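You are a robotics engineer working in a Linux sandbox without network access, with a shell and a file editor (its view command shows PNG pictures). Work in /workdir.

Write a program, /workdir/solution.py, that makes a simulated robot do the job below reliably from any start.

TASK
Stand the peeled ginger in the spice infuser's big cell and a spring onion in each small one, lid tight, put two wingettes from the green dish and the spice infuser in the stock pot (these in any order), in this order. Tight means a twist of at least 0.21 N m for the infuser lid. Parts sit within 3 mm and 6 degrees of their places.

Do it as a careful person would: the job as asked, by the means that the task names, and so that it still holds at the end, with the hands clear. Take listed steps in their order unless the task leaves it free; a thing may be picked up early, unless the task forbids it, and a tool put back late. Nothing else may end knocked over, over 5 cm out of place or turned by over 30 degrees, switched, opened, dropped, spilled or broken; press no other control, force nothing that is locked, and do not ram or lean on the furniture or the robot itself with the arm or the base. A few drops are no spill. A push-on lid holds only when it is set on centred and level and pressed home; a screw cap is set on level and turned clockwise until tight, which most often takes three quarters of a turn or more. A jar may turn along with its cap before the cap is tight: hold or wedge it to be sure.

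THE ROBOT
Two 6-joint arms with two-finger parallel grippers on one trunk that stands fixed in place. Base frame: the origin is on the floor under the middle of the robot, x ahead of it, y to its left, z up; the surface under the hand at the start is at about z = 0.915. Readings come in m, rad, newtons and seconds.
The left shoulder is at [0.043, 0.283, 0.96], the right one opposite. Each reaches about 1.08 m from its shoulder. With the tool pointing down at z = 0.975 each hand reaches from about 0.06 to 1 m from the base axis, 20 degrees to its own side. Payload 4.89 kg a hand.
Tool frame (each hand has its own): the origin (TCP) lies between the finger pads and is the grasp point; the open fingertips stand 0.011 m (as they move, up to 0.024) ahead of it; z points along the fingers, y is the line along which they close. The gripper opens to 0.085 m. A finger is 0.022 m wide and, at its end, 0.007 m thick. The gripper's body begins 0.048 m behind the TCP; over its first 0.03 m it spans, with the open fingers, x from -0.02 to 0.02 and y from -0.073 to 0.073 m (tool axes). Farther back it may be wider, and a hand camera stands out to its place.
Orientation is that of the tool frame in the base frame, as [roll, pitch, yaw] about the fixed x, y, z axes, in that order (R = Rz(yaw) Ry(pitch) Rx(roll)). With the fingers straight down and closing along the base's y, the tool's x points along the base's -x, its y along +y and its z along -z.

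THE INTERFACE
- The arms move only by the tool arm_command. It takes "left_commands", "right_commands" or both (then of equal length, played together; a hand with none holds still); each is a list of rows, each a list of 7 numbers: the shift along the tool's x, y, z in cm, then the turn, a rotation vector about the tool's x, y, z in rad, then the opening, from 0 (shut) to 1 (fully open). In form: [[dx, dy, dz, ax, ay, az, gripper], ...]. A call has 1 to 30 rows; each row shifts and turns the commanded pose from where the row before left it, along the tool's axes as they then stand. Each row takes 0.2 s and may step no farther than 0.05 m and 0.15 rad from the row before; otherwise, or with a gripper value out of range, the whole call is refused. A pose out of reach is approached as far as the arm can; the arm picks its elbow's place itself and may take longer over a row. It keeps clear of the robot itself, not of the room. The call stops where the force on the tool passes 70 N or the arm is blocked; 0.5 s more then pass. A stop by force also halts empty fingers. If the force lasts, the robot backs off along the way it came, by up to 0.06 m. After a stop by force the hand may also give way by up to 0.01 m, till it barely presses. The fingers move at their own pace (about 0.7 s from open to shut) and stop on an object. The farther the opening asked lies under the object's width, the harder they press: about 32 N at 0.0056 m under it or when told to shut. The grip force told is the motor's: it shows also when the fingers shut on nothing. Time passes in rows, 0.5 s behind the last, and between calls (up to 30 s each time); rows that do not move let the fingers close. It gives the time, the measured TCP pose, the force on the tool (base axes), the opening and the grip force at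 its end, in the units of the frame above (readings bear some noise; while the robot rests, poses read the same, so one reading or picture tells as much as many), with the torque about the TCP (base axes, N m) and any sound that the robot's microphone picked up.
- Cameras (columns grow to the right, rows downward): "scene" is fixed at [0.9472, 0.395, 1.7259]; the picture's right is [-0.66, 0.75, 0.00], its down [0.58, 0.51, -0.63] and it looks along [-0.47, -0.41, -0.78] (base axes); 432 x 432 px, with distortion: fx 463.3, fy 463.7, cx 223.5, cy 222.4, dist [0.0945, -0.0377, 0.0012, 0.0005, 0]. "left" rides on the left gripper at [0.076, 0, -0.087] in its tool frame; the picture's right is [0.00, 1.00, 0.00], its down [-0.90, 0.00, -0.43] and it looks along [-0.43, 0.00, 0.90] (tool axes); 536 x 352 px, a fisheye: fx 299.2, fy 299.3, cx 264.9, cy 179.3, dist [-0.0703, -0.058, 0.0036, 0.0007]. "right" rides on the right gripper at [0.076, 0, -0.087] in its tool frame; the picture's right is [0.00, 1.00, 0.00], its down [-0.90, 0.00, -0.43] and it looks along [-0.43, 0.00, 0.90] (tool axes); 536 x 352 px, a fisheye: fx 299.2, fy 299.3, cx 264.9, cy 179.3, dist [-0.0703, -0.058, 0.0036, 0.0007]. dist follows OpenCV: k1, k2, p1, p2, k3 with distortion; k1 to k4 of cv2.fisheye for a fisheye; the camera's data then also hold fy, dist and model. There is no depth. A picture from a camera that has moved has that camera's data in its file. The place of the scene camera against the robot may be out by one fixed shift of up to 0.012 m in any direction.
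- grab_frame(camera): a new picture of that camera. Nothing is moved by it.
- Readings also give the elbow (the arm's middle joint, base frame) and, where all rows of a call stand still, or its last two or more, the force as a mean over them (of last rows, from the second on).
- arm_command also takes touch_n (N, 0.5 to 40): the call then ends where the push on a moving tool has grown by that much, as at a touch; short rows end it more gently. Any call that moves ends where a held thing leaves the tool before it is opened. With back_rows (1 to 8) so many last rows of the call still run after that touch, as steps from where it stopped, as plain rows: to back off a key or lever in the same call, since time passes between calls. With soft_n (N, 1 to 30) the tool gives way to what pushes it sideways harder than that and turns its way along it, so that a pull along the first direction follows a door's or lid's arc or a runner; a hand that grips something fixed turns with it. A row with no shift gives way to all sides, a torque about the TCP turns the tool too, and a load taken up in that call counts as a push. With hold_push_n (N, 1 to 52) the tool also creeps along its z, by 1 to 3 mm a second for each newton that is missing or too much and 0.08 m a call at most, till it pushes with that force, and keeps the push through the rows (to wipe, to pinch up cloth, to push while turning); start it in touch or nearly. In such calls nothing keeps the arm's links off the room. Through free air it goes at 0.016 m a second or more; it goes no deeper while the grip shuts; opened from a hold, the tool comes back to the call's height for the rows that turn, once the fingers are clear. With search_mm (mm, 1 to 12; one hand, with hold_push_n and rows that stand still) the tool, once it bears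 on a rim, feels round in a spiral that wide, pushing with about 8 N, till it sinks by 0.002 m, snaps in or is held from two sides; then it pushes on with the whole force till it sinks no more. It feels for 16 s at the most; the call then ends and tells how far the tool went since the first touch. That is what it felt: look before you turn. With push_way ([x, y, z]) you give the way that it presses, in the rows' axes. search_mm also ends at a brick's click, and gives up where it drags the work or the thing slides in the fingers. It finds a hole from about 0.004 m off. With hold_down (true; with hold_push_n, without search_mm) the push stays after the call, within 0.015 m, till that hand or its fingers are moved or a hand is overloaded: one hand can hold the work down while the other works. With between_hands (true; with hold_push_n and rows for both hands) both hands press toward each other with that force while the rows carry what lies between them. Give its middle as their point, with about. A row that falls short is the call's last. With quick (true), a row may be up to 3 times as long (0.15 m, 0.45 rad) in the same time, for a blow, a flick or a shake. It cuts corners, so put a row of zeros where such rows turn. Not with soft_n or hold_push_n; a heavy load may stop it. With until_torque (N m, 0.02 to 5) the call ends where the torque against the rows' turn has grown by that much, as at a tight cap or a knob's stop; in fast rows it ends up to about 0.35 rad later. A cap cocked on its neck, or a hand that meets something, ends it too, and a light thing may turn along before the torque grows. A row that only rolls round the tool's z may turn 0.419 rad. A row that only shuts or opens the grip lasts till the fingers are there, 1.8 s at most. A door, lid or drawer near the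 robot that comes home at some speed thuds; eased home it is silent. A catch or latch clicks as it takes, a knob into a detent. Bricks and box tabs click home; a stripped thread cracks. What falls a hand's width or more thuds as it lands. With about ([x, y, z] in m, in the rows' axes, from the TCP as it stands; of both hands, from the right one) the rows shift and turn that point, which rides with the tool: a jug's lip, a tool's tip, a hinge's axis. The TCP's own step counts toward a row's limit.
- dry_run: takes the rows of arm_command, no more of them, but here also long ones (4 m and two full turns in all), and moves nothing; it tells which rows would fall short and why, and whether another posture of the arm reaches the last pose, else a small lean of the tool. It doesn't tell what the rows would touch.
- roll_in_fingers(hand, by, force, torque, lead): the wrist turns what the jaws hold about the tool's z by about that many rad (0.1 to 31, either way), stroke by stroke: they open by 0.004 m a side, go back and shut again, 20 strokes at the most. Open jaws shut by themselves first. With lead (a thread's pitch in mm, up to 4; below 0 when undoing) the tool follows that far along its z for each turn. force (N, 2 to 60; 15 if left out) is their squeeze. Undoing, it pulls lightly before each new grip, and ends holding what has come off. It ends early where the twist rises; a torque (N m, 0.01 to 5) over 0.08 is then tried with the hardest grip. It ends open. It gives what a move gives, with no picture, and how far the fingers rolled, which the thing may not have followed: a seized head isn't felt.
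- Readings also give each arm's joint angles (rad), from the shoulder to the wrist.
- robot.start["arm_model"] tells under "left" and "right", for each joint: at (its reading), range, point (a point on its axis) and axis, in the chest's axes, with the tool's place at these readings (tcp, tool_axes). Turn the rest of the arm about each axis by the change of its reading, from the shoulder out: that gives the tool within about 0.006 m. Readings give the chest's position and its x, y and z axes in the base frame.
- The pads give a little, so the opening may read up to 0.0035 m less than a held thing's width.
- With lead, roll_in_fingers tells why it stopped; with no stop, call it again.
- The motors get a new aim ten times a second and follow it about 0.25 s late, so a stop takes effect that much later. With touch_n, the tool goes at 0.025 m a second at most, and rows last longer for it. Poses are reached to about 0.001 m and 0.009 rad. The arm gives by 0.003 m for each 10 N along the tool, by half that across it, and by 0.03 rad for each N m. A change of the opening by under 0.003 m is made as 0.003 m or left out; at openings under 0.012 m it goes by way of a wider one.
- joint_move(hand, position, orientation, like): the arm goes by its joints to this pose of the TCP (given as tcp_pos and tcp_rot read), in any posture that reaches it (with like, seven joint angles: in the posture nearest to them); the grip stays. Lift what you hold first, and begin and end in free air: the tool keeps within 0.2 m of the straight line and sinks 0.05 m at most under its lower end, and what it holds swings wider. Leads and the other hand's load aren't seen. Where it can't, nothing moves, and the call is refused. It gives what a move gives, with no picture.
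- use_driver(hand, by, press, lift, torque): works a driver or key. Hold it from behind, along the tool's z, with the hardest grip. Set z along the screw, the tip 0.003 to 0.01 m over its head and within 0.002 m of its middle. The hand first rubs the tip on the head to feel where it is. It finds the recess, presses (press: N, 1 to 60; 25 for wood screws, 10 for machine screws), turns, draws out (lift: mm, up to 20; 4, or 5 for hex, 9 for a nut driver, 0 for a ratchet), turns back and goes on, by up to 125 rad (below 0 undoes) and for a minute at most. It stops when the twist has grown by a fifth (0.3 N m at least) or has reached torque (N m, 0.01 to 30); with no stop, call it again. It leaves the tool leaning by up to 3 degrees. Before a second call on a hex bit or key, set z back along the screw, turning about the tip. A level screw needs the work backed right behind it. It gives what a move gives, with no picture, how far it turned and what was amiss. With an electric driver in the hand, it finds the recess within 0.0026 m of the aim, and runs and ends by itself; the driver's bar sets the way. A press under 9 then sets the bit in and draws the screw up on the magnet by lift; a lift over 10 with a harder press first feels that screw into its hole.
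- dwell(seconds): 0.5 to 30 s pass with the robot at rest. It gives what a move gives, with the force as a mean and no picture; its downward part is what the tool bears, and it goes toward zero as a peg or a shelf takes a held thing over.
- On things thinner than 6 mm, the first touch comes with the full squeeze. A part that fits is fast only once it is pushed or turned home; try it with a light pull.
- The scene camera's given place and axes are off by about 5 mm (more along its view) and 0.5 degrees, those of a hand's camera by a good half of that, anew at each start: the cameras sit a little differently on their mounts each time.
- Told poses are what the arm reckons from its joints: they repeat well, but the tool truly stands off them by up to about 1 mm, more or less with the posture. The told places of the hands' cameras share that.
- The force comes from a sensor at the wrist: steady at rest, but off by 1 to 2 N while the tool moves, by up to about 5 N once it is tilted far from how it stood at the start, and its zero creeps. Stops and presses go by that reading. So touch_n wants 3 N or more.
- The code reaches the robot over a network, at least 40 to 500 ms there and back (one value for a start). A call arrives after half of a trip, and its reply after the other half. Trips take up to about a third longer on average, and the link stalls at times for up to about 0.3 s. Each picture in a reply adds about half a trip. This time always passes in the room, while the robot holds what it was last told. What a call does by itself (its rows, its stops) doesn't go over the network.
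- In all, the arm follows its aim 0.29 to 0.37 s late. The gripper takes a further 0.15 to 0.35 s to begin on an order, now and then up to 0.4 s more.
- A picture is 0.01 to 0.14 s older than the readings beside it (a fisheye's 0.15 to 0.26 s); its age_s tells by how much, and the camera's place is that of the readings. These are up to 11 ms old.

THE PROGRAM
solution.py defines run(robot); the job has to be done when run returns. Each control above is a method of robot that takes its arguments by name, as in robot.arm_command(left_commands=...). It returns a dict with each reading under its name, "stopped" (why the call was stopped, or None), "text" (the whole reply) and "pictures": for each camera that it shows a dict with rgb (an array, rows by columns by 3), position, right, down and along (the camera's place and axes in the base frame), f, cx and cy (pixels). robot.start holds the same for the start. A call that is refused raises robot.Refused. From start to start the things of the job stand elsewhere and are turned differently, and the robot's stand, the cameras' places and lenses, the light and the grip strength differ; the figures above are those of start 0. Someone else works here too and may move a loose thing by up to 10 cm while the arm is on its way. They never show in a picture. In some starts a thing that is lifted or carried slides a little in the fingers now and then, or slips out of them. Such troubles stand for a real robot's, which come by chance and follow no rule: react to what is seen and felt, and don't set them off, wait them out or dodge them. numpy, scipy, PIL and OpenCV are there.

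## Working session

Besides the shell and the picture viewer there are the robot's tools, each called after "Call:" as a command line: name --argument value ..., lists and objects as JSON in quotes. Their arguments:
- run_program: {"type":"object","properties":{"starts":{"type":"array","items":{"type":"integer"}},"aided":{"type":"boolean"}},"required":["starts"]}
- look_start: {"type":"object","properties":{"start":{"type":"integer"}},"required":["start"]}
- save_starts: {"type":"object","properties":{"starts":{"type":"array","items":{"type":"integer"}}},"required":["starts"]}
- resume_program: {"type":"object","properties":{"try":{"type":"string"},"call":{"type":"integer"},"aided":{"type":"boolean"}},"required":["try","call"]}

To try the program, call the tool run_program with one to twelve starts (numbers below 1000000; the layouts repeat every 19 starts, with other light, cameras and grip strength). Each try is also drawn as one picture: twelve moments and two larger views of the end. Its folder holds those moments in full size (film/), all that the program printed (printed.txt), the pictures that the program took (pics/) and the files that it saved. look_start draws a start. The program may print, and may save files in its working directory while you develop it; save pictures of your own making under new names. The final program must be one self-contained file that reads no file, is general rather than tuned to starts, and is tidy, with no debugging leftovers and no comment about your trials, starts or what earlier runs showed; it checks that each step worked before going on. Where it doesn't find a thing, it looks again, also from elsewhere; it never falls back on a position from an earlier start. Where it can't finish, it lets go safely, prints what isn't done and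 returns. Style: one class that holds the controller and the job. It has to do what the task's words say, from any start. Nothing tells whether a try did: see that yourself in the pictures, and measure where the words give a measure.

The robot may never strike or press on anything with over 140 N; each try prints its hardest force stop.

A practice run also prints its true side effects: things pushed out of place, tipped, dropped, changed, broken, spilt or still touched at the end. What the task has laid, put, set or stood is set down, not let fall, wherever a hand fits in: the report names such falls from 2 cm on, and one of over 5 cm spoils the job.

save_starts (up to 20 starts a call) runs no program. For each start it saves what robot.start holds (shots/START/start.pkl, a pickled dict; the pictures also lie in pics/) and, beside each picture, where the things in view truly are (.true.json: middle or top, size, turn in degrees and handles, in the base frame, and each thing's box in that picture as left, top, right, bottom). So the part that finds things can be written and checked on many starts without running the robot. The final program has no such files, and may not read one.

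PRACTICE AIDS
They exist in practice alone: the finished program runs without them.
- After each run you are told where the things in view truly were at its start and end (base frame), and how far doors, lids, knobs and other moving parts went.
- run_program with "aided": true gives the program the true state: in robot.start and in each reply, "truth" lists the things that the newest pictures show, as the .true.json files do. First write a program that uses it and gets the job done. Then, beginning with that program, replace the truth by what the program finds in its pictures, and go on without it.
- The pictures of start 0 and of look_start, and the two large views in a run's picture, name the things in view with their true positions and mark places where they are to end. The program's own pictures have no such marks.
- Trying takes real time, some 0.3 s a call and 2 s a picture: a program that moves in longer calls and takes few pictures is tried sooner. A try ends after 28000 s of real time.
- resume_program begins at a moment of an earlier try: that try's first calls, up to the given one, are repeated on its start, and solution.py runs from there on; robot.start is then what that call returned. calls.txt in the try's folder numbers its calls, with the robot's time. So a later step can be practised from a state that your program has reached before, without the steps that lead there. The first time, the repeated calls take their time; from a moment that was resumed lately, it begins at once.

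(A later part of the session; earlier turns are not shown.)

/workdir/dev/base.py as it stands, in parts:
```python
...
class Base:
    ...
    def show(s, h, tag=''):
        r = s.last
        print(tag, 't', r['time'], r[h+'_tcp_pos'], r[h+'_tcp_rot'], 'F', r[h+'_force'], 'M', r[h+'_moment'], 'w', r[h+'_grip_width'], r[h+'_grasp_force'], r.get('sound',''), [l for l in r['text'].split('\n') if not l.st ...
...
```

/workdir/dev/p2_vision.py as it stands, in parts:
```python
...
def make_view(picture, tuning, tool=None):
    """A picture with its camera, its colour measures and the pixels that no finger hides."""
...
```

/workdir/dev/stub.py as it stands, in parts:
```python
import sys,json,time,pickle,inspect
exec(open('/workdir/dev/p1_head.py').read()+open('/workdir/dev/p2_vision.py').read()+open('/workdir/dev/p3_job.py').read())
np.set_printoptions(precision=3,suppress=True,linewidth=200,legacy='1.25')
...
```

View /workdir/runs/014_start11/film.png

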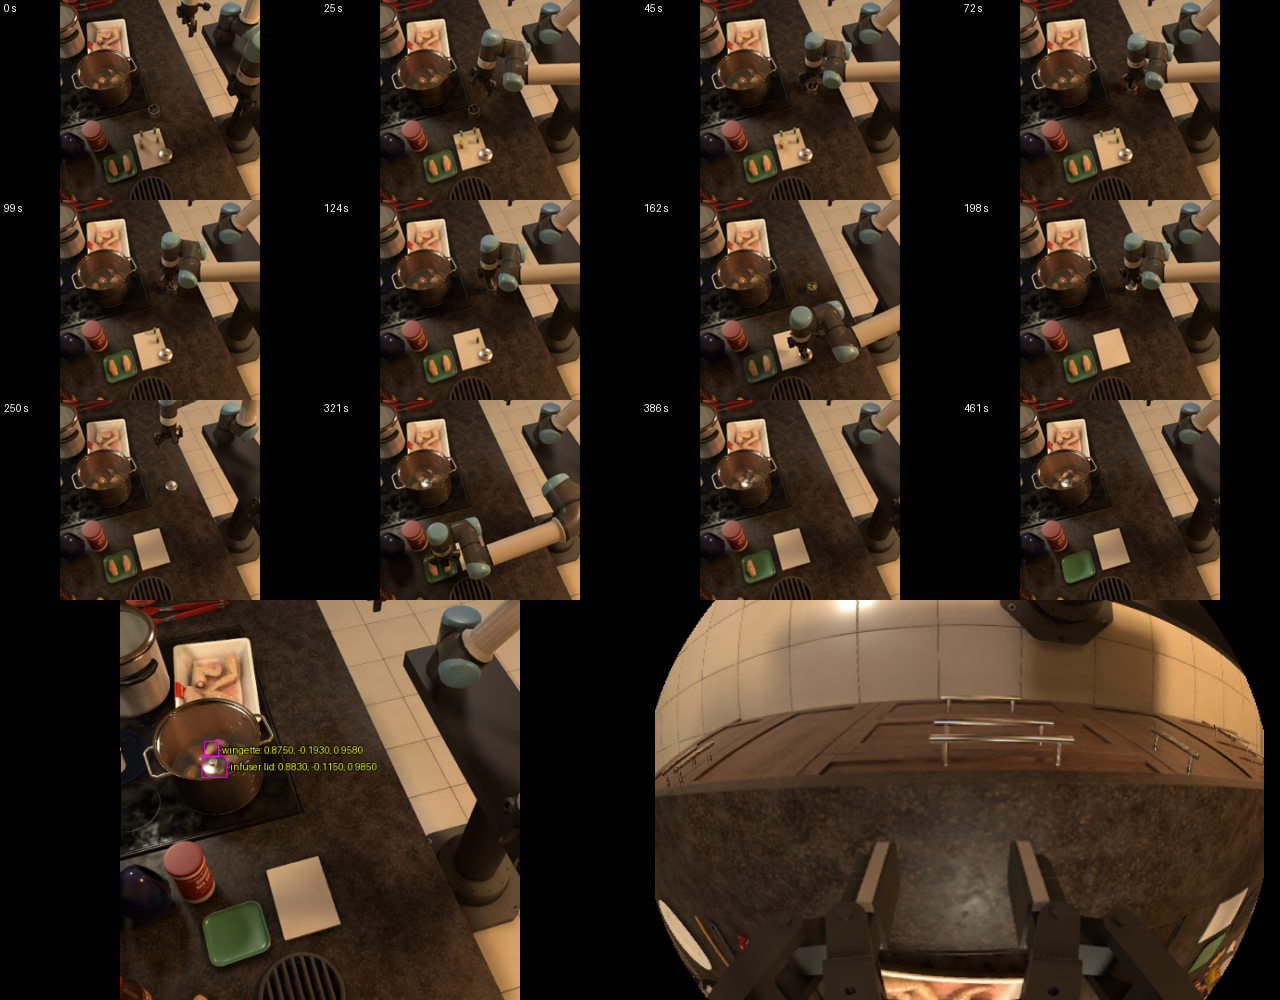

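```bash
cd /workdir && sed -n 1,144p runs/014_start0/printed.txt | cut -c1-230 | sed 's/the force on the tool changed by as much as//; s/array//g'
```

```text
[0 0s] STEP survey
[3 6s] STEP <lambda>
[11 24s] mount left [ 2.3746  1.6044 -2.7346  0.6199 -2.9645  0.8278] cast [-0.0273 -0.065 ] [('pot', ([ 0.6934, -0.221 ])), ('canister', ([0.796, 0.056]))] [0.558 0.173] [0.708 0.216] [0.378 0.   ]
[11 24s] STEP bring_infuser
[13 28s]   spot ginger (([0.5986, 0.1546]), 'yaw', 2, 'tilt', 0.0, {'misfit': 0.0003}, 'err [-1.4 -0.4] true z 0.947 yaw 0.0 tilt 0')
[13 28s]   spot onion (([0.5203, 0.1558]), 'yaw', -28, 'tilt', 0.0, {'misfit': 0.0006}, 'err [-1.7 -1.2] true z 0.947 yaw -90.0 tilt 0')
[13 28s]   spot lid (([0.622 , 0.3253]), 'yaw', 0, 'tilt', 0.0, {'score': 0.5412}, 'err [62.  97.3] true z 0.937 yaw -90.0 tilt 0')
[15 32s]   spot infuser (([0.4059, 0.1228]), 'yaw', -98, 'tilt', 0.0, {'rim': 0.9749, 'dividers': 0.7617}, 'err [-1.1 -0.2] true z 0.945 yaw -98.0 tilt 0')
        cells [None, None, None, None]
[15 32s]   choose plan_grasp left (([0.4059, 0.1228, 0.9711]), (-3.0280837689978846, ([0., 0.])), 'cost', 0.04, 'gap', 0.0765) 0.0s
[17 35s]   spot infuser (([0.4058, 0.1224]), 'yaw', -99, 'tilt', 0.0, {'rim': 0.9971, 'dividers': 0.9701}, 'err [-1.2 -0.6] true z 0.945 yaw -98.0 tilt 0')
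        cells [None, None, None, None]
[17 35s]   choose plan_grasp left (([0.4058, 0.1224, 0.9711]), (-3.0377734032472055, ([0., 0.])), 'cost', 0.0, 'gap', 0.0767) 0.0s
[18 42s]      left ['move', 'lower'] 24 {'touch_n': 4} off [ 0.3 -0.4  0.4] z 0.9715 F [0.2, -0.3, 0.2] Mz 0.01 w 0.0784 0.0 
[19 45s]      left ['move', 'set_fingers'] 1 {} off [ 0.3 -0.4  0.5] z 0.9717 F [-0.2, 0.0, 3.1] Mz 0.0 w 0.0532 32.0 
[19 45s]   choose set_down left (([0.378 , 0.    , 0.9717]), (-1.3089969389957476, ([0., 0.])), 'cost', 0.22, 'gap', 0.1111) 0.0s
[21 53s]      left ['move', 'lower'] 15 {'touch_n': 3} off [-0.1 -0.6  6.1] z 0.9718 F [0.6, 0.2, 0.4] Mz 0.01 w 0.0532 31.3  row 14 (left hand):  
[22 55s]      left ['move', 'set_fingers'] 1 {} off [-0.1 -0.5  0. ] z 0.9718 F [0.5, -0.1, -0.2] Mz 0.0 w 0.0696 0.1 
[23 57s] STEP fill_infuser
[25 60s]   spot infuser (([0.3781, 0.0002]), 'yaw', 1, 'tilt', 0.0, {'rim': 0.9656, 'dividers': 0.8743}, 'err [-0.9  0.2] true z 0.945 yaw 1.0 tilt 0')
        cells [None, None, None, None]
[25 60s]   choose plan_grasp left (([0.5986, 0.1546, 0.988 ]), (-1.5309409146843758, ([0., 0.])), 'cost', 0.19, 'gap', 0.0364) 0.0s
[27 65s]   spot ginger (([0.5989, 0.1544]), 'yaw', 3, 'tilt', 0.0, {'misfit': 0.0004}, 'err [-1.1 -0.6] true z 0.947 yaw 0.0 tilt 0')
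[27 65s]   choose plan_grasp left (([0.5989, 0.1544, 0.988 ]), (-1.5149178780483794, ([0., 0.])), 'cost', 0.0, 'gap', 0.0357) 0.0s
[28 72s]      left ['move', 'lower'] 20 {'touch_n': 4} off [ 0.1 -0.6  0.1] z 0.9881 F [0.3, -0.2, 0.1] Mz 0.0 w 0.04 0.1 
[29 74s]      left ['move', 'set_fingers'] 1 {} off [ 0.  -0.5  0.2] z 0.9882 F [0.3, -0.3, 0.0] Mz 0.0 w 0.016 15.4 
[31 79s]   spot infuser (([ 0.3777, -0.0006]), 'yaw', 2, 'tilt', 0.0, {'rim': 0.8668, 'dividers': 0.8887}, 'err [-1.3 -0.6] true z 0.945 yaw 1.0 tilt 0')
[31 79s]   seat foot [10.4087  4.6669 65.2   ]
[32 84s]      left ['move', 'seat'] 25 {'touch_n': 3} off [ 0.2 -0.3 40. ] z 1.04 F [0.3, 0.7, 0.4] Mz 0.0 w 0.016 15.4  row 11 (left hand):  
[33 85s]      left ['move', 'rise'] 1 {} off [ 0.1 -0.1  0.1] z 1.0441 F [-0.3, -0.4, -0.7] Mz -0.02 w 0.016 14.9 
[34 88s]      left ['move', 'seat'] 21 {'touch_n': 3} off [ 0.4 -0.5 39.9] z 1.0399 F [0.1, -0.1, 0.5] Mz 0.01 w 0.016 14.6  row 7 (left hand):  w
[35 89s]      left ['move', 'rise'] 1 {} off [-0.   0.   0.1] z 1.044 F [0.4, -0.1, -0.7] Mz 0.01 w 0.016 15.2 
[36 91s]      left ['move', 'seat'] 21 {'touch_n': 3} off [ 0.4 -0.2 40. ] z 1.04 F [0.4, 0.0, 0.3] Mz 0.0 w 0.016 15.5  row 7 (left hand):  w
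[37 93s]      left ['move', 'rise'] 1 {} off [0.2 0.1 0.1] z 1.0441 F [0.3, -0.2, -0.4] Mz 0.0 w 0.016 15.3 
[38 95s]      left ['move', 'seat'] 21 {'touch_n': 3} off [ 0.2  0.1 40. ] z 1.04 F [0.0, 0.1, 0.1] Mz 0.01 w 0.016 15.2  row 7 (left hand):  w
[39 96s]      left ['move', 'rise'] 1 {} off [0.  0.1 0.2] z 1.0442 F [0.4, -0.2, -0.7] Mz -0.01 w 0.016 14.6 
[40 99s]      left ['move', 'seat'] 21 {'touch_n': 3} off [ 0.2 -0.1 40.2] z 1.0402 F [0.8, 0.4, 0.1] Mz -0.02 w 0.016 15.4  row 7 (left hand):  w
[41 100s]      left ['move', 'rise'] 1 {} off [-0.1  0.1 -0.1] z 1.0441 F [0.3, 0.0, -1.0] Mz -0.01 w 0.016 15.4 
[42 103s]      left ['move', 'seat'] 21 {'touch_n': 3} off [ 0.4 -0.3 39.9] z 1.0399 F [0.1, -0.1, 0.2] Mz 0.0 w 0.016 15.4  row 7 (left hand):  w
[43 104s]      left ['move', 'rise'] 1 {} off [-0.6  0.8  0.1] z 1.044 F [0.2, -0.3, -0.9] Mz -0.01 w 0.016 15.0 
[44 106s]      left ['move', 'seat'] 21 {'touch_n': 3} off [ 0.4  0.1 40.2] z 1.0402 F [0.2, -0.3, 0.6] Mz 0.01 w 0.016 14.9  row 7 (left hand):  w
[45 108s]      left ['move', 'rise'] 1 {} off [ 0.1  0.3 -0.2] z 1.044 F [-0.1, 0.1, -0.9] Mz -0.02 w 0.016 14.8 
[46 110s]      left ['move', 'seat'] 21 {'touch_n': 3} off [-0.2  0.  40.1] z 1.0401 F [0.2, 0.0, 1.1] Mz -0.01 w 0.016 15.3  row 7 (left hand):  w
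[47 112s]      left ['move', 'rise'] 1 {} off [-0.6 -0.1 -0.1] z 1.044 F [0.2, 0.0, -0.7] Mz -0.01 w 0.016 15.0 
[48 114s]      left ['move', 'seat'] 21 {'touch_n': 3} off [ 0.5 -0.5 40.2] z 1.0402 F [0.1, -0.7, 0.5] Mz 0.0 w 0.016 15.3  row 8 (left hand):  w
[49 115s]      left ['move', 'rise'] 1 {} off [-0.4  0.6 -0.1] z 1.0441 F [0.2, 0.0, -0.6] Mz 0.01 w 0.016 15.3 
[50 118s]      left ['move', 'seat'] 21 {'touch_n': 3} off [ 0.4 -0.2 40. ] z 1.04 F [0.5, -0.1, 0.7] Mz 0.0 w 0.016 15.2  row 7 (left hand):  w
[51 119s]      left ['move', 'rise'] 1 {} off [0.2 0.  0. ] z 1.044 F [0.2, 0.2, -1.0] Mz -0.02 w 0.016 14.6 
[52 122s]      left ['move', 'seat'] 21 {'touch_n': 3} off [ 0.3 -0.  40.1] z 1.0401 F [0.3, 0.1, 1.0] Mz 0.0 w 0.016 15.2  row 7 (left hand):  w
[53 123s]      left ['move', 'rise'] 1 {} off [-0.1 -0.1  0. ] z 1.0441 F [0.4, -0.2, -1.0] Mz -0.01 w 0.016 15.3 
[54 125s]      left ['move', 'seat'] 21 {'touch_n': 3} off [-0.2 -0.3 40. ] z 1.04 F [0.5, -0.1, 0.3] Mz -0.01 w 0.016 15.2  row 7 (left hand):  w
[55 127s]      left ['move', 'rise'] 1 {} off [-0.  -0.4 -0.1] z 1.0439 F [0.7, 0.1, -0.7] Mz -0.01 w 0.016 15.0 
[56 129s]      left ['move', 'seat'] 21 {'touch_n': 3} off [-0.1  0.5 40. ] z 1.04 F [0.7, 0.5, -0.2] Mz -0.01 w 0.016 14.8  row 7 (left hand):  w
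[57 130s]      left ['move', 'rise'] 1 {} off [-0.3  0.3  0.1] z 1.0441 F [0.5, 0.3, -0.4] Mz -0.02 w 0.016 14.8 
[58 133s]      left ['move', 'seat'] 21 {'touch_n': 3} off [ 0.   0.1 40.2] z 1.0402 F [0.1, 0.1, 0.2] Mz 0.0 w 0.016 14.8  row 7 (left hand):  w
[59 134s]      left ['move', 'rise'] 1 {} off [-0.3  0.2  0.1] z 1.0443 F [0.3, 0.4, -0.4] Mz -0.02 w 0.016 15.0 
[60 137s]      left ['move', 'seat'] 22 {'touch_n': 3} off [ 0.5  0.2 40. ] z 1.04 F [0.6, -0.1, 0.6] Mz -0.01 w 0.016 14.7  row 8 (left hand):  w
[61 138s]      left ['move', 'rise'] 1 {} off [0.2 0.3 0. ] z 1.044 F [0.1, -0.2, -0.6] Mz -0.01 w 0.016 14.8 
[62 140s]      left ['move', 'seat'] 21 {'touch_n': 3} off [ 0.2  0.  40.1] z 1.0401 F [0.3, 0.4, 0.3] Mz 0.0 w 0.016 15.3  row 7 (left hand):  w
[63 142s]      left ['move', 'rise'] 1 {} off [-0.3  0.3  0. ] z 1.0441 F [0.5, 0.0, -1.2] Mz -0.01 w 0.016 15.4 
[64 144s]      left ['move', 'seat'] 21 {'touch_n': 3} off [-0.   0.2 39.9] z 1.0399 F [0.5, 0.5, 0.2] Mz 0.0 w 0.016 14.8  row 7 (left hand):  w
[65 145s]      left ['move', 'rise'] 1 {} off [-0.3  0.3  0.3] z 1.0442 F [0.0, -0.3, -0.8] Mz -0.02 w 0.016 15.4 
Trying again: the ginger does not go into its place.
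[66 147s]   choose set_down left (([ 0.3733, -0.1004,  0.9802]), (-1.5707963267948966, ([0., 0.])), 'cost', 0.9, 'gap', 0.0464) 0.0s
[68 154s]      left ['move', 'lower'] 16 {'touch_n': 3} off [0.2 0.  5.8] z 0.98 F [-0.4, -0.3, 0.6] Mz -0.01 w 0.016 15.8  row 15 (left hand):  
[69 156s]      left ['move', 'set_fingers'] 1 {} off [0.1 0.  0. ] z 0.98 F [-0.2, -0.1, 0.0] Mz 0.0 w 0.032 0.1 
[71 159s]      right ['move', 'set_fingers'] 1 {} off [ 0.4 -0.1 -0.6] z 1.1593 F [0.3, -0.1, 0.1] Mz 0.01 w 0.0852 0.1 
[72 160s]      right ['move', 'rise'] 1 {} off [ 0.3 -0.1 -0.4] z 1.1593 F [0.0, -0.1, 0.0] Mz 0.01 w 0.0852 0.0 
[74 164s]   spot infuser (([0.378 , 0.0001]), 'yaw', 1, 'tilt', 0.0, {'rim': 0.9593, 'dividers': 0.8518}, 'err [-1.   0.1] true z 0.945 yaw 1.0 tilt 0')
        cells [None, None, None, None]
[74 164s]   choose plan_grasp left (([ 0.378, -0.09 ,  0.98 ]), (-1.5707963267948966, ([0., 0.])), 'cost', 0.19, 'gap', 0.0545) 0.0s
[76 169s]   spot ginger (([ 0.3737, -0.1001]), 'yaw', 1, 'tilt', 0.0, {'misfit': 0.0005}, 'err [-1.3 -0.1] true z 0.939 yaw -2.0 tilt 0')
[76 169s]   choose plan_grasp left (([ 0.3737, -0.1001,  0.98  ]), (-1.548526898222688, ([0., 0.])), 'cost', 0.0, 'gap', 0.0628) 0.0s
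[77 172s]      left ['move', 'go'] 1 {} off [ 0.  -0.4 -0.5] z 1.0236 F [0.7, 0.4, -0.1] Mz 0.01 w 0.0396 0.1 
[78 172s]   spot ginger (([ 0.3736, -0.0996]), 'yaw', 1, 'tilt', 0.0, {'misfit': 0.0005}, 'err [-1.4  0.4] true z 0.939 yaw -2.0 tilt 0')
[78 172s]   choose plan_grasp left (([ 0.3736, -0.0996,  0.98  ]), (-1.5543900008618774, ([0., 0.])), 'cost', 0.0, 'gap', 0.0624) 0.0s
[79 179s]      left ['move', 'lower'] 21 {'touch_n': 4} off [ 0.1 -0.3  0. ] z 0.98 F [0.0, 0.2, 0.6] Mz 0.0 w 0.0396 0.0 
[80 181s]      left ['move', 'set_fingers'] 1 {} off [ 0.  -0.1  0.2] z 0.9802 F [0.0, 0.0, 0.1] Mz 0.01 w 0.016 14.8 
[82 184s]   spot infuser (([ 0.3778, -0.0007]), 'yaw', 1, 'tilt', 0.0, {'rim': 0.8672, 'dividers': 0.8379}, 'err [-1.2 -0.7] true z 0.945 yaw 1.0 tilt 0')
[82 184s]   seat foot [-1.3701 -0.7036 65.2   ]
[83 191s]      left ['move', 'seat'] 27 {'touch_n': 3} off [ 0.5 -0.3 -0.4] z 0.9996 F [0.2, 0.2, 0.8] Mz 0.02 w 0.0156 15.7 
[84 193s]      left ['move', 'set_fingers'] 1 {} off [ 0.3 -0.2 -0.4] z 0.9995 F [0.2, 0.0, 0.4] Mz 0.01 w 0.028 0.2 
[87 198s]   spot infuser (([ 0.3778, -0.0001]), 'yaw', 1, 'tilt', 0.0, {'rim': 0.9843, 'dividers': 0.8839}, 'err [-1.2 -0.1] true z 0.945 yaw 1.0 tilt 0')
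        cells [(1.5, -1, 0.96), None, None, None]
[87 198s]   choose plan_grasp left (([0.5854, 0.1   , 0.988 ]), (-0.11351351057404838, ([0., 0.])), 'cost', 0.01, 'gap', 0.0499) 0.0s
[89 202s]   spot onion (([0.5877, 0.1023]), 'yaw', 11, 'tilt', 0.0, {'misfit': 0.0009}, 'err [ 1.7 -0.7] true z 0.947 yaw -90.0 tilt 0')
[89 202s]   choose plan_grasp left (([0.5877, 0.1023, 0.988 ]), (-0.06591351654449817, ([0., 0.])), 'cost', 0.01, 'gap', 0.0518) 0.0s
[90 209s]      left ['move', 'lower'] 20 {'touch_n': 4} off [ 0.4 -0.5 -0.4] z 0.9876 F [0.3, 0.1, -0.4] Mz 0.0 w 0.0372 0.1 
[91 210s]      left ['move', 'set_fingers'] 1 {} off [ 0.3 -0.4 -0.3] z 0.9876 F [0.3, -0.1, -0.3] Mz 0.0 w 0.0128 12.0 
[93 214s]   spot infuser (([ 0.3778, -0.0004]), 'yaw', 1, 'tilt', 0.0, {'rim': 0.9761, 'dividers': 0.8778}, 'err [-1.2 -0.4] true z 0.945 yaw 1.0 tilt 0')
[93 214s]   seat foot [ 2.8192  0.1451 64.6   ]
[94 222s]      left ['move', 'seat'] 26 {'touch_n': 3} off [ 0.4  0.1 -0.1] z 0.9999 F [0.3, 0.2, 0.5] Mz 0.01 w 0.0128 12.0 
[95 224s]      left ['move', 'set_fingers'] 1 {} off [ 0.2  0.  -0.1] z 0.9999 F [0.4, 0.2, 0.1] Mz 0.02 w 0.0248 0.1 
[98 228s]   spot infuser (([ 0.3778, -0.    ]), 'yaw', 2, 'tilt', 0.0, {'rim': 0.9849, 'dividers': 0.8303}, 'err [-1.2 -0. ] true z 0.945 yaw 1.0 tilt 0')
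        cells [(1.2, -3, 0.94), (0.2, 0, 0.9), None, None]
[98 228s]   choose plan_grasp left (([0.5216, 0.158 , 0.988 ]), (-1.169924731942072, ([0., 0.])), 'cost', 0.15, 'gap', 0.0286) 0.0s
[100 232s]   spot onion (([0.5218, 0.1546]), 'yaw', 38, 'tilt', 0.0, {'misfit': 0.0007}, 'err [-0.2 -2.4] true z 0.947 yaw -90.0 tilt 0')
[100 232s]   choose plan_grasp left (([0.5218, 0.1546, 0.988 ]), (-1.4249576581416517, ([0., 0.])), 'cost', 0.04, 'gap', 0.0315) 0.0s
[102 235s]   spot onion (([0.5212, 0.1546]), 'yaw', -55, 'tilt', 0.0, {'misfit': 0.0007}, 'err [-0.8 -2.4] true z 0.947 yaw -90.0 tilt 0')
[102 235s]   choose plan_grasp left (([0.5212, 0.1546, 0.988 ]), (-1.4788476181635886, ([0., 0.])), 'cost', 0.01, 'gap', 0.0349) 0.0s
[103 241s]      left ['move', 'lower'] 21 {'touch_n': 4} off [ 0.9 -0.6  0.1] z 0.9881 F [0.0, -0.2, 0.4] Mz 0.01 w 0.0368 0.1 
[104 243s]      left ['move', 'set_fingers'] 1 {} off [ 0.7 -0.5  0.2] z 0.9882 F [0.2, -0.4, 0.2] Mz 0.01 w 0.0128 12.3 
[106 248s]   spot infuser (([0.3777, 0.    ]), 'yaw', 2, 'tilt', 0.0, {'rim': 0.979, 'dividers': 0.7936}, 'err [-1.3  0. ] true z 0.945 yaw 1.0 tilt 0')
[106 248s]   seat foot [ 2.6322  0.7408 65.2   ]
[107 256s]      left ['move', 'seat'] 26 {'touch_n': 3} off [-0.1 -0.  -0.2] z 0.9998 F [0.3, -0.3, 0.6] Mz 0.0 w 0.0128 12.1  row 26 (left hand):  
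[108 258s]      left ['move', 'set_fingers'] 1 {} off [-0.1 -0.   0. ] z 0.9998 F [0.4, -0.5, 0.1] Mz 0.01 w 0.0248 0.0 
[111 262s]   spot infuser (([0.3773, 0.0002]), 'yaw', 2, 'tilt', 0.0, {'rim': 0.9848, 'dividers': 0.8826}, 'err [-0.7  0.2] true z 0.945 yaw 1.0 tilt 0')
        cells [(1.4, -1, 0.97), (0.3, 0, 0.91), (0.4, 0, 0.9), None]
[111 262s]   choose plan_grasp left (([0.5211, 0.1045, 0.988 ]), (-0.00231557630555379, ([0., 0.])), 'cost', 0.01, 'gap', 0.1189) 0.0s
[113 266s]   spot onion (([0.5229, 0.1068]), 'yaw', 63, 'tilt', 0.0, {'misfit': 0.0007}, 'err [ 0.9 -0.2] true z 0.947 yaw -90.0 tilt 0')
[113 266s]   choose plan_grasp left (([0.5229, 0.1068, 0.988 ]), (0.04664264190755875, ([0., 0.])), 'cost', 0.01, 'gap', 0.1186) 0.0s
[114 271s]      left ['move', 'lower'] 20 {'touch_n': 4} off [ 0.  -0.6  0.5] z 0.9885 F [0.1, -0.3, 0.3] Mz 0.0 w 0.0372 0.1 
[115 274s]      left ['move', 'set_fingers'] 1 {} off [ 0.  -0.5  0.5] z 0.9886 F [0.2, -0.3, 0.0] Mz 0.0 w 0.0128 12.3 
[116 278s]      left ['move', 'go'] 13 {} off [ 0.2 -0.4 -0.7] z 1.0459 F [0.2, 0.4, -0.7] Mz -0.01 w 0.008 0.0  row 13 (left hand): the held thing left the tool; the commanded 
Trying again: stopped in row 13 (left hand): the held thing left the tool; the commanded pose is now the measured one.
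[117 280s]      left ['move', 'set_fingers'] 1 {} off [-0.1 -0.2  0.1] z 1.046 F [0.3, 0.3, -0.4] Mz -0.02 w 0.02 0.1 
[118 281s]      left ['move', 'rise'] 1 {} off [-0.3 -0.2  0. ] z 1.05 F [0.2, -0.2, -0.8] Mz -0.01 w 0.02 0.1 
[119 282s]      right ['move', 'set_fingers'] 1 {} off [ 0.2 -0.1 -0.4] z 1.1593 F [-0.1, 0.0, -0.1] Mz 0.0 w 0.0852 0.0 
[120 284s]      right ['move', 'rise'] 1 {} off [ 0.2 -0.1 -0.3] z 1.1593 F [-0.2, 0.0, 0.0] Mz 0.01 w 0.0852 0.1 
[122 287s]   spot infuser (([0.3773, 0.0003]), 'yaw', 1, 'tilt', 0.0, {'rim': 0.9846, 'dividers': 0.8472}, 'err [-0.7  0.3] true z 0.945 yaw 1.0 tilt 0')
        cells [(1.3, -1, 0.95), (0.4, 0, 0.91), (0.4, 0, 0.89), None]
[124 292s]   spot onion None
[126 295s]   spot onion (([0.4152, 0.0443]), 'yaw', -31, 'tilt', 0.0, {'misfit': 0.0006}, 'err [0.2 0.3] true z 0.939 yaw -51.0 tilt 0')
[126 295s]   choose plan_grasp left (([0.4152, 0.0443, 0.98  ]), (0.765686939492533, ([0., 0.])), 'cost', 0.11, 'gap', 0.0216) 0.0s
[128 299s]   spot onion (([0.415 , 0.0445]), 'yaw', 29, 'tilt', 0.0, {'misfit': 0.0004}, 'err [-0.   0.5] true z 0.939 yaw -51.0 tilt 0')
[128 299s]   choose plan_grasp left (([0.415 , 0.0445, 0.98  ]), (0.7735739754444387, ([0., 0.])), 'cost', 0.0, 'gap', 0.0217) 0.0s
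[129 306s]      left ['move', 'lower'] 21 {'touch_n': 4} off [ 0.6  0.4 -0.1] z 0.9799 F [0.1, 0.0, 0.1] Mz -0.01 w 0.0372 0.0 
[130 307s]      left ['move', 'set_fingers'] 1 {} off [ 0.5  0.4 -0.1] z 0.9799 F [0.1, 0.0, 0.2] Mz 0.0 w 0.0128 12.2 
[132 310s]   spot infuser (([0.3773, 0.0005]), 'yaw', 1, 'tilt', 0.0, {'rim': 0.9826, 'dividers': 0.7953}, 'err [-0.7  0.5] true z 0.945 yaw 1.0 tilt 0')
[132 310s]   seat foot [ 0.9243 -0.0793 64.9   ]
[133 318s]      left ['move', 'seat'] 27 {'touch_n': 3} off [ 0.1 -0.4  0.1] z 1.0001 F [0.5, -0.1, -0.4] Mz -0.01 w 0.0128 12.4 
[134 320s]      left ['move', 'set_fingers'] 1 {} off [ 0.1 -0.2  0.1] z 1.0001 F [0.1, -0.1, -0.3] Mz -0.01 w 0.0248 0.0 
[137 324s]   spot infuser (([0.3773, 0.0003]), 'yaw', 1, 'tilt', 0.0, {'rim': 0.9859, 'dividers': 0.8656}, 'err [-0.7  0.3] true z 0.945 yaw 1.0 tilt 0')
        cells [(1.3, 1, 0.96), (0.4, 0, 0.9), (0.4, 0, 0.89), (0.2, 0, 0.95)]
[137 324s] STEP put_lid_on
[137 324s]   choose plan_grasp left (([0.622 , 0.3253, 0.9643]), (0.0, ([0., 0.])), 'cost', 0.01, 'gap', 0.2084) 0.0s
[139 330s]   spot lid (([0.6304, 0.3286]), 'yaw', 0, 'tilt', 0.0, {'score': 0.5732}, 'err [ 70.4 100.6] true z 0.937 yaw -90.0 tilt 0')
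[139 330s]   choose plan_grasp left (([0.6304, 0.3286, 0.9563]), (0.0, ([0., 0.])), 'cost', 0.0, 'gap', 0.2058) 0.0s
[141 332s]   spot lid (([0.6303, 0.3283]), 'yaw', 0, 'tilt', 0.0, {'score': 0.5988}, 'err [ 70.3 100.3] true z 0.937 yaw -90.0 tilt 0')
[141 332s]   choose plan_grasp left (([0.6303, 0.3283, 0.9563]), (0.0, ([0., 0.])), 'cost', 0.0, 'gap', 0.2056) 0.0s
[142 338s]      left ['move', 'lower'] 20 {'touch_n': 4} off [ 0.3 -0.2 -0.2] z 0.9561 F [-0.1, 0.2, 0.0] Mz 0.0 w 0.046 0.1 
[143 340s]      left ['move', 'set_fingers'] 1 {} off [0.  0.2 1. ] z 0.9573 F [-0.4, 0.9, 2.8] Mz 0.0 w 0.0 22.5 
[144 342s]      left ['move', 'set_fingers'] 1 {} off [0.  0.1 0.8] z 0.9573 F [-0.6, 1.0, 3.0] Mz -0.01 w 0.0 22.2 
Trying again: the fingers did not get a hold.
```

```bash
cd /workdir && cat > dev/lib.py <<'EOF'
import pickle, sys, glob, os
import numpy as np, cv2
np.set_printoptions(precision=4, suppress=True, linewidth=200, legacy='1.25')
src = ''.join(open(f'/workdir/dev/{p}').read() for p in ('p1_head.py', 'p2_vision.py', 'p3_job.py'))
exec(compile(src, 'sol', 'exec'), globals())
def shots(run): return pickle.load(open(f'/workdir/runs/{run}/shots.pkl', 'rb'))
def shot(run, n): return next(s for s in shots(run) if s['n'] == n)
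def V(s): return make_view(s['pic'], Record(mount=s['mount'], cast=s['cast']), s['tool'] and Record(**s['tool']))
def rgb(s): return np.asarray(s['pic']['rgb'], np.uint8).copy()
def sheet(out, ims, cols, scale=1.0, labels=None):
    ims = [cv2.resize(i, None, fx=scale, fy=scale, interpolation=cv2.INTER_AREA if scale < 1 else cv2.INTER_CUBIC) for i in ims]
    h = max(i.shape[0] for i in ims); w = max(i.shape[1] for i in ims); rows = -(-len(ims) // cols)
    S = np.zeros((rows * h, cols * w, 3), np.uint8)
    for k, i in enumerate(ims):
        if i.ndim == 2: i = np.dstack([i] * 3)
        i = np.ascontiguousarray(i)
        if labels: cv2.putText(i, str(labels[k]), (3, 14), 0, 0.45, (255, 255, 0), 1)
        S[k // cols * h:k // cols * h + i.shape[0], k % cols * w:k % cols * w + i.shape[1]] = i
    cv2.imwrite(out, S[..., ::-1])
def true(s, name): return [t for t in s['truth'] or [] if t['name'] == name and 'centre' in t]
EOF
cat > dev/show.py <<'EOF'
exec(open('/workdir/dev/lib.py').read())
# show.py cols scale run:n,n run:n ...
ims, L = [], []
for a in sys.argv[3:]:
    run, ns = a.split(':'); S = {s['n']: s for s in shots(run)}
    for n in ns.split(','): ims.append(rgb(S[int(n)])); L.append(f"{run} {n} {S[int(n)]['tag']}")
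sheet('/tmp/s.png', ims, int(sys.argv[1]), float(sys.argv[2]), L)
EOF
python3 dev/show.py 3 1 014_start0:13,31,82,93,126,139; sed -n 1,12p runs/014_start16/printed.txt | cut -c1-200; grep -n "seat foot" runs/014_*/printed.txt
```

```text
[0 0s] STEP survey
[3 6s] STEP <lambda>
[11 20s] mount left [ 5.7665 -2.8332 -8.4506 -2.0561  0.1644 -6.892 ] cast [ 0.0881 -0.0849] [('pot', array([ 0.8829, -0.274 ])), ('canister', array([0.998, 0.033]))] [0.766 0.126] [0.914 0.169] [0.57
[11 20s] STEP bring_infuser
[13 23s]   spot ginger (array([0.8001, 0.1067]), 'yaw', 2, 'tilt', 0.0, {'misfit': 0.0004}, 'err [0.1 1.7] true z 0.947 yaw 0.0 tilt 0')
[13 23s]   spot onion (array([0.7211, 0.107 ]), 'yaw', -72, 'tilt', 0.0, {'misfit': 0.0006}, 'err [-0.9 -0. ] true z 0.947 yaw -90.0 tilt 0')
[13 23s]   spot lid (array([0.8118, 0.2799]), 'yaw', 0, 'tilt', 0.0, {'score': 0.5451}, 'err [ 51.8 101.9] true z 0.937 yaw -90.0 tilt 0')
[15 25s]   spot infuser (array([0.6062, 0.0637]), 'yaw', 111, 'tilt', 0.0, {'rim': 0.9635, 'dividers': 0.7683}, 'err [-1.8 -0.3] true z 0.945 yaw 111.0 tilt 0')
        cells [None, None, None, None]
[15 25s]   choose plan_grasp left (array([0.6062, 0.0637, 0.9711]), (-3.0286845737833703, array([0., 0.])), 'cost', 0.04, 'gap', 0.0758) 0.0s
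[17 28s]   spot infuser (array([0.6071, 0.064 ]), 'yaw', 112, 'tilt', 0.0, {'rim': 0.9929, 'dividers': 0.9829}, 'err [-0.9 -0. ] true z 0.945 yaw 111.0 tilt 0')
        cells [None, None, None, None]
runs/014_start0/printed.txt:28:[31 79s]   seat foot [10.4087  4.6669 65.2   ]
runs/014_start0/printed.txt:80:[82 184s]   seat foot [-1.3701 -0.7036 65.2   ]
runs/014_start0/printed.txt:91:[93 214s]   seat foot [ 2.8192  0.1451 64.6   ]
runs/014_start0/printed.txt:104:[106 248s]   seat foot [ 2.6322  0.7408 65.2   ]
runs/014_start0/printed.txt:130:[132 310s]   seat foot [ 0.9243 -0.0793 64.9   ]
runs/014_start11/printed.txt:28:[31 65s]   seat foot [-1.1134 -0.4343 64.5   ]
runs/014_start11/printed.txt:39:[42 92s]   seat foot [ 1.7654 -2.0977 64.7   ]
runs/014_start11/printed.txt:50:[53 118s]   seat foot [ 3.7793  0.123  65.5   ]
runs/014_start11/printed.txt:61:[64 143s]   seat foot [ 0.7661 -0.8711 65.6   ]
runs/014_start11/printed.txt:75:[77 174s]   seat foot [-2.0117 -0.0111 41.29  ]
runs/014_start13/printed.txt:28:[32 79s]   seat foot [-2.0772 -0.094  64.2   ]
runs/014_start13/printed.txt:39:[43 107s]   seat foot [ 1.3957 -0.2474 65.5   ]
runs/014_start13/printed.txt:50:[54 134s]   seat foot [ 1.071  0.275 64.8  ]
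runs/014_start13/printed.txt:61:[65 160s]   seat foot [ 0.6774 -0.4726 65.6   ]
runs/014_start13/printed.txt:73:[76 188s]   seat foot [-0.1105 -0.7183 42.4011]
runs/014_start16/printed.txt:28:[32 70s]   seat foot [-1.7282 -0.0767 64.7   ]
runs/014_start16/printed.txt:39:[43 96s]   seat foot [ 0.5407 -1.6052 64.9   ]
runs/014_start16/printed.txt:50:[54 122s]   seat foot [ 2.6771  0.4721 64.9   ]
runs/014_start16/printed.txt:61:[65 145s]   seat foot [ 0.529   0.1941 65.2   ]
runs/014_start16/printed.txt:110:[114 230s]   seat foot [-0.9895  0.3634 64.7   ]
runs/014_start7/printed.txt:28:[32 68s]   seat foot [-2.3937 -0.8998 64.9   ]
runs/014_start7/printed.txt:39:[43 95s]   seat foot [ 2.5811 -1.2849 65.    ]
runs/014_start7/printed.txt:50:[54 120s]   seat foot [ 1.6905  0.2935 65.3   ]
runs/014_start7/printed.txt:61:[65 144s]   seat foot [ 0.2279 -1.1134 65.7   ]
runs/014_start7/printed.txt:73:[76 170s]   seat foot [ 2.8291 -1.5171 41.0863]
runs/014_start7/printed.txt:120:[123 244s]   seat foot [ 0.4301  1.2443 41.0959]
```

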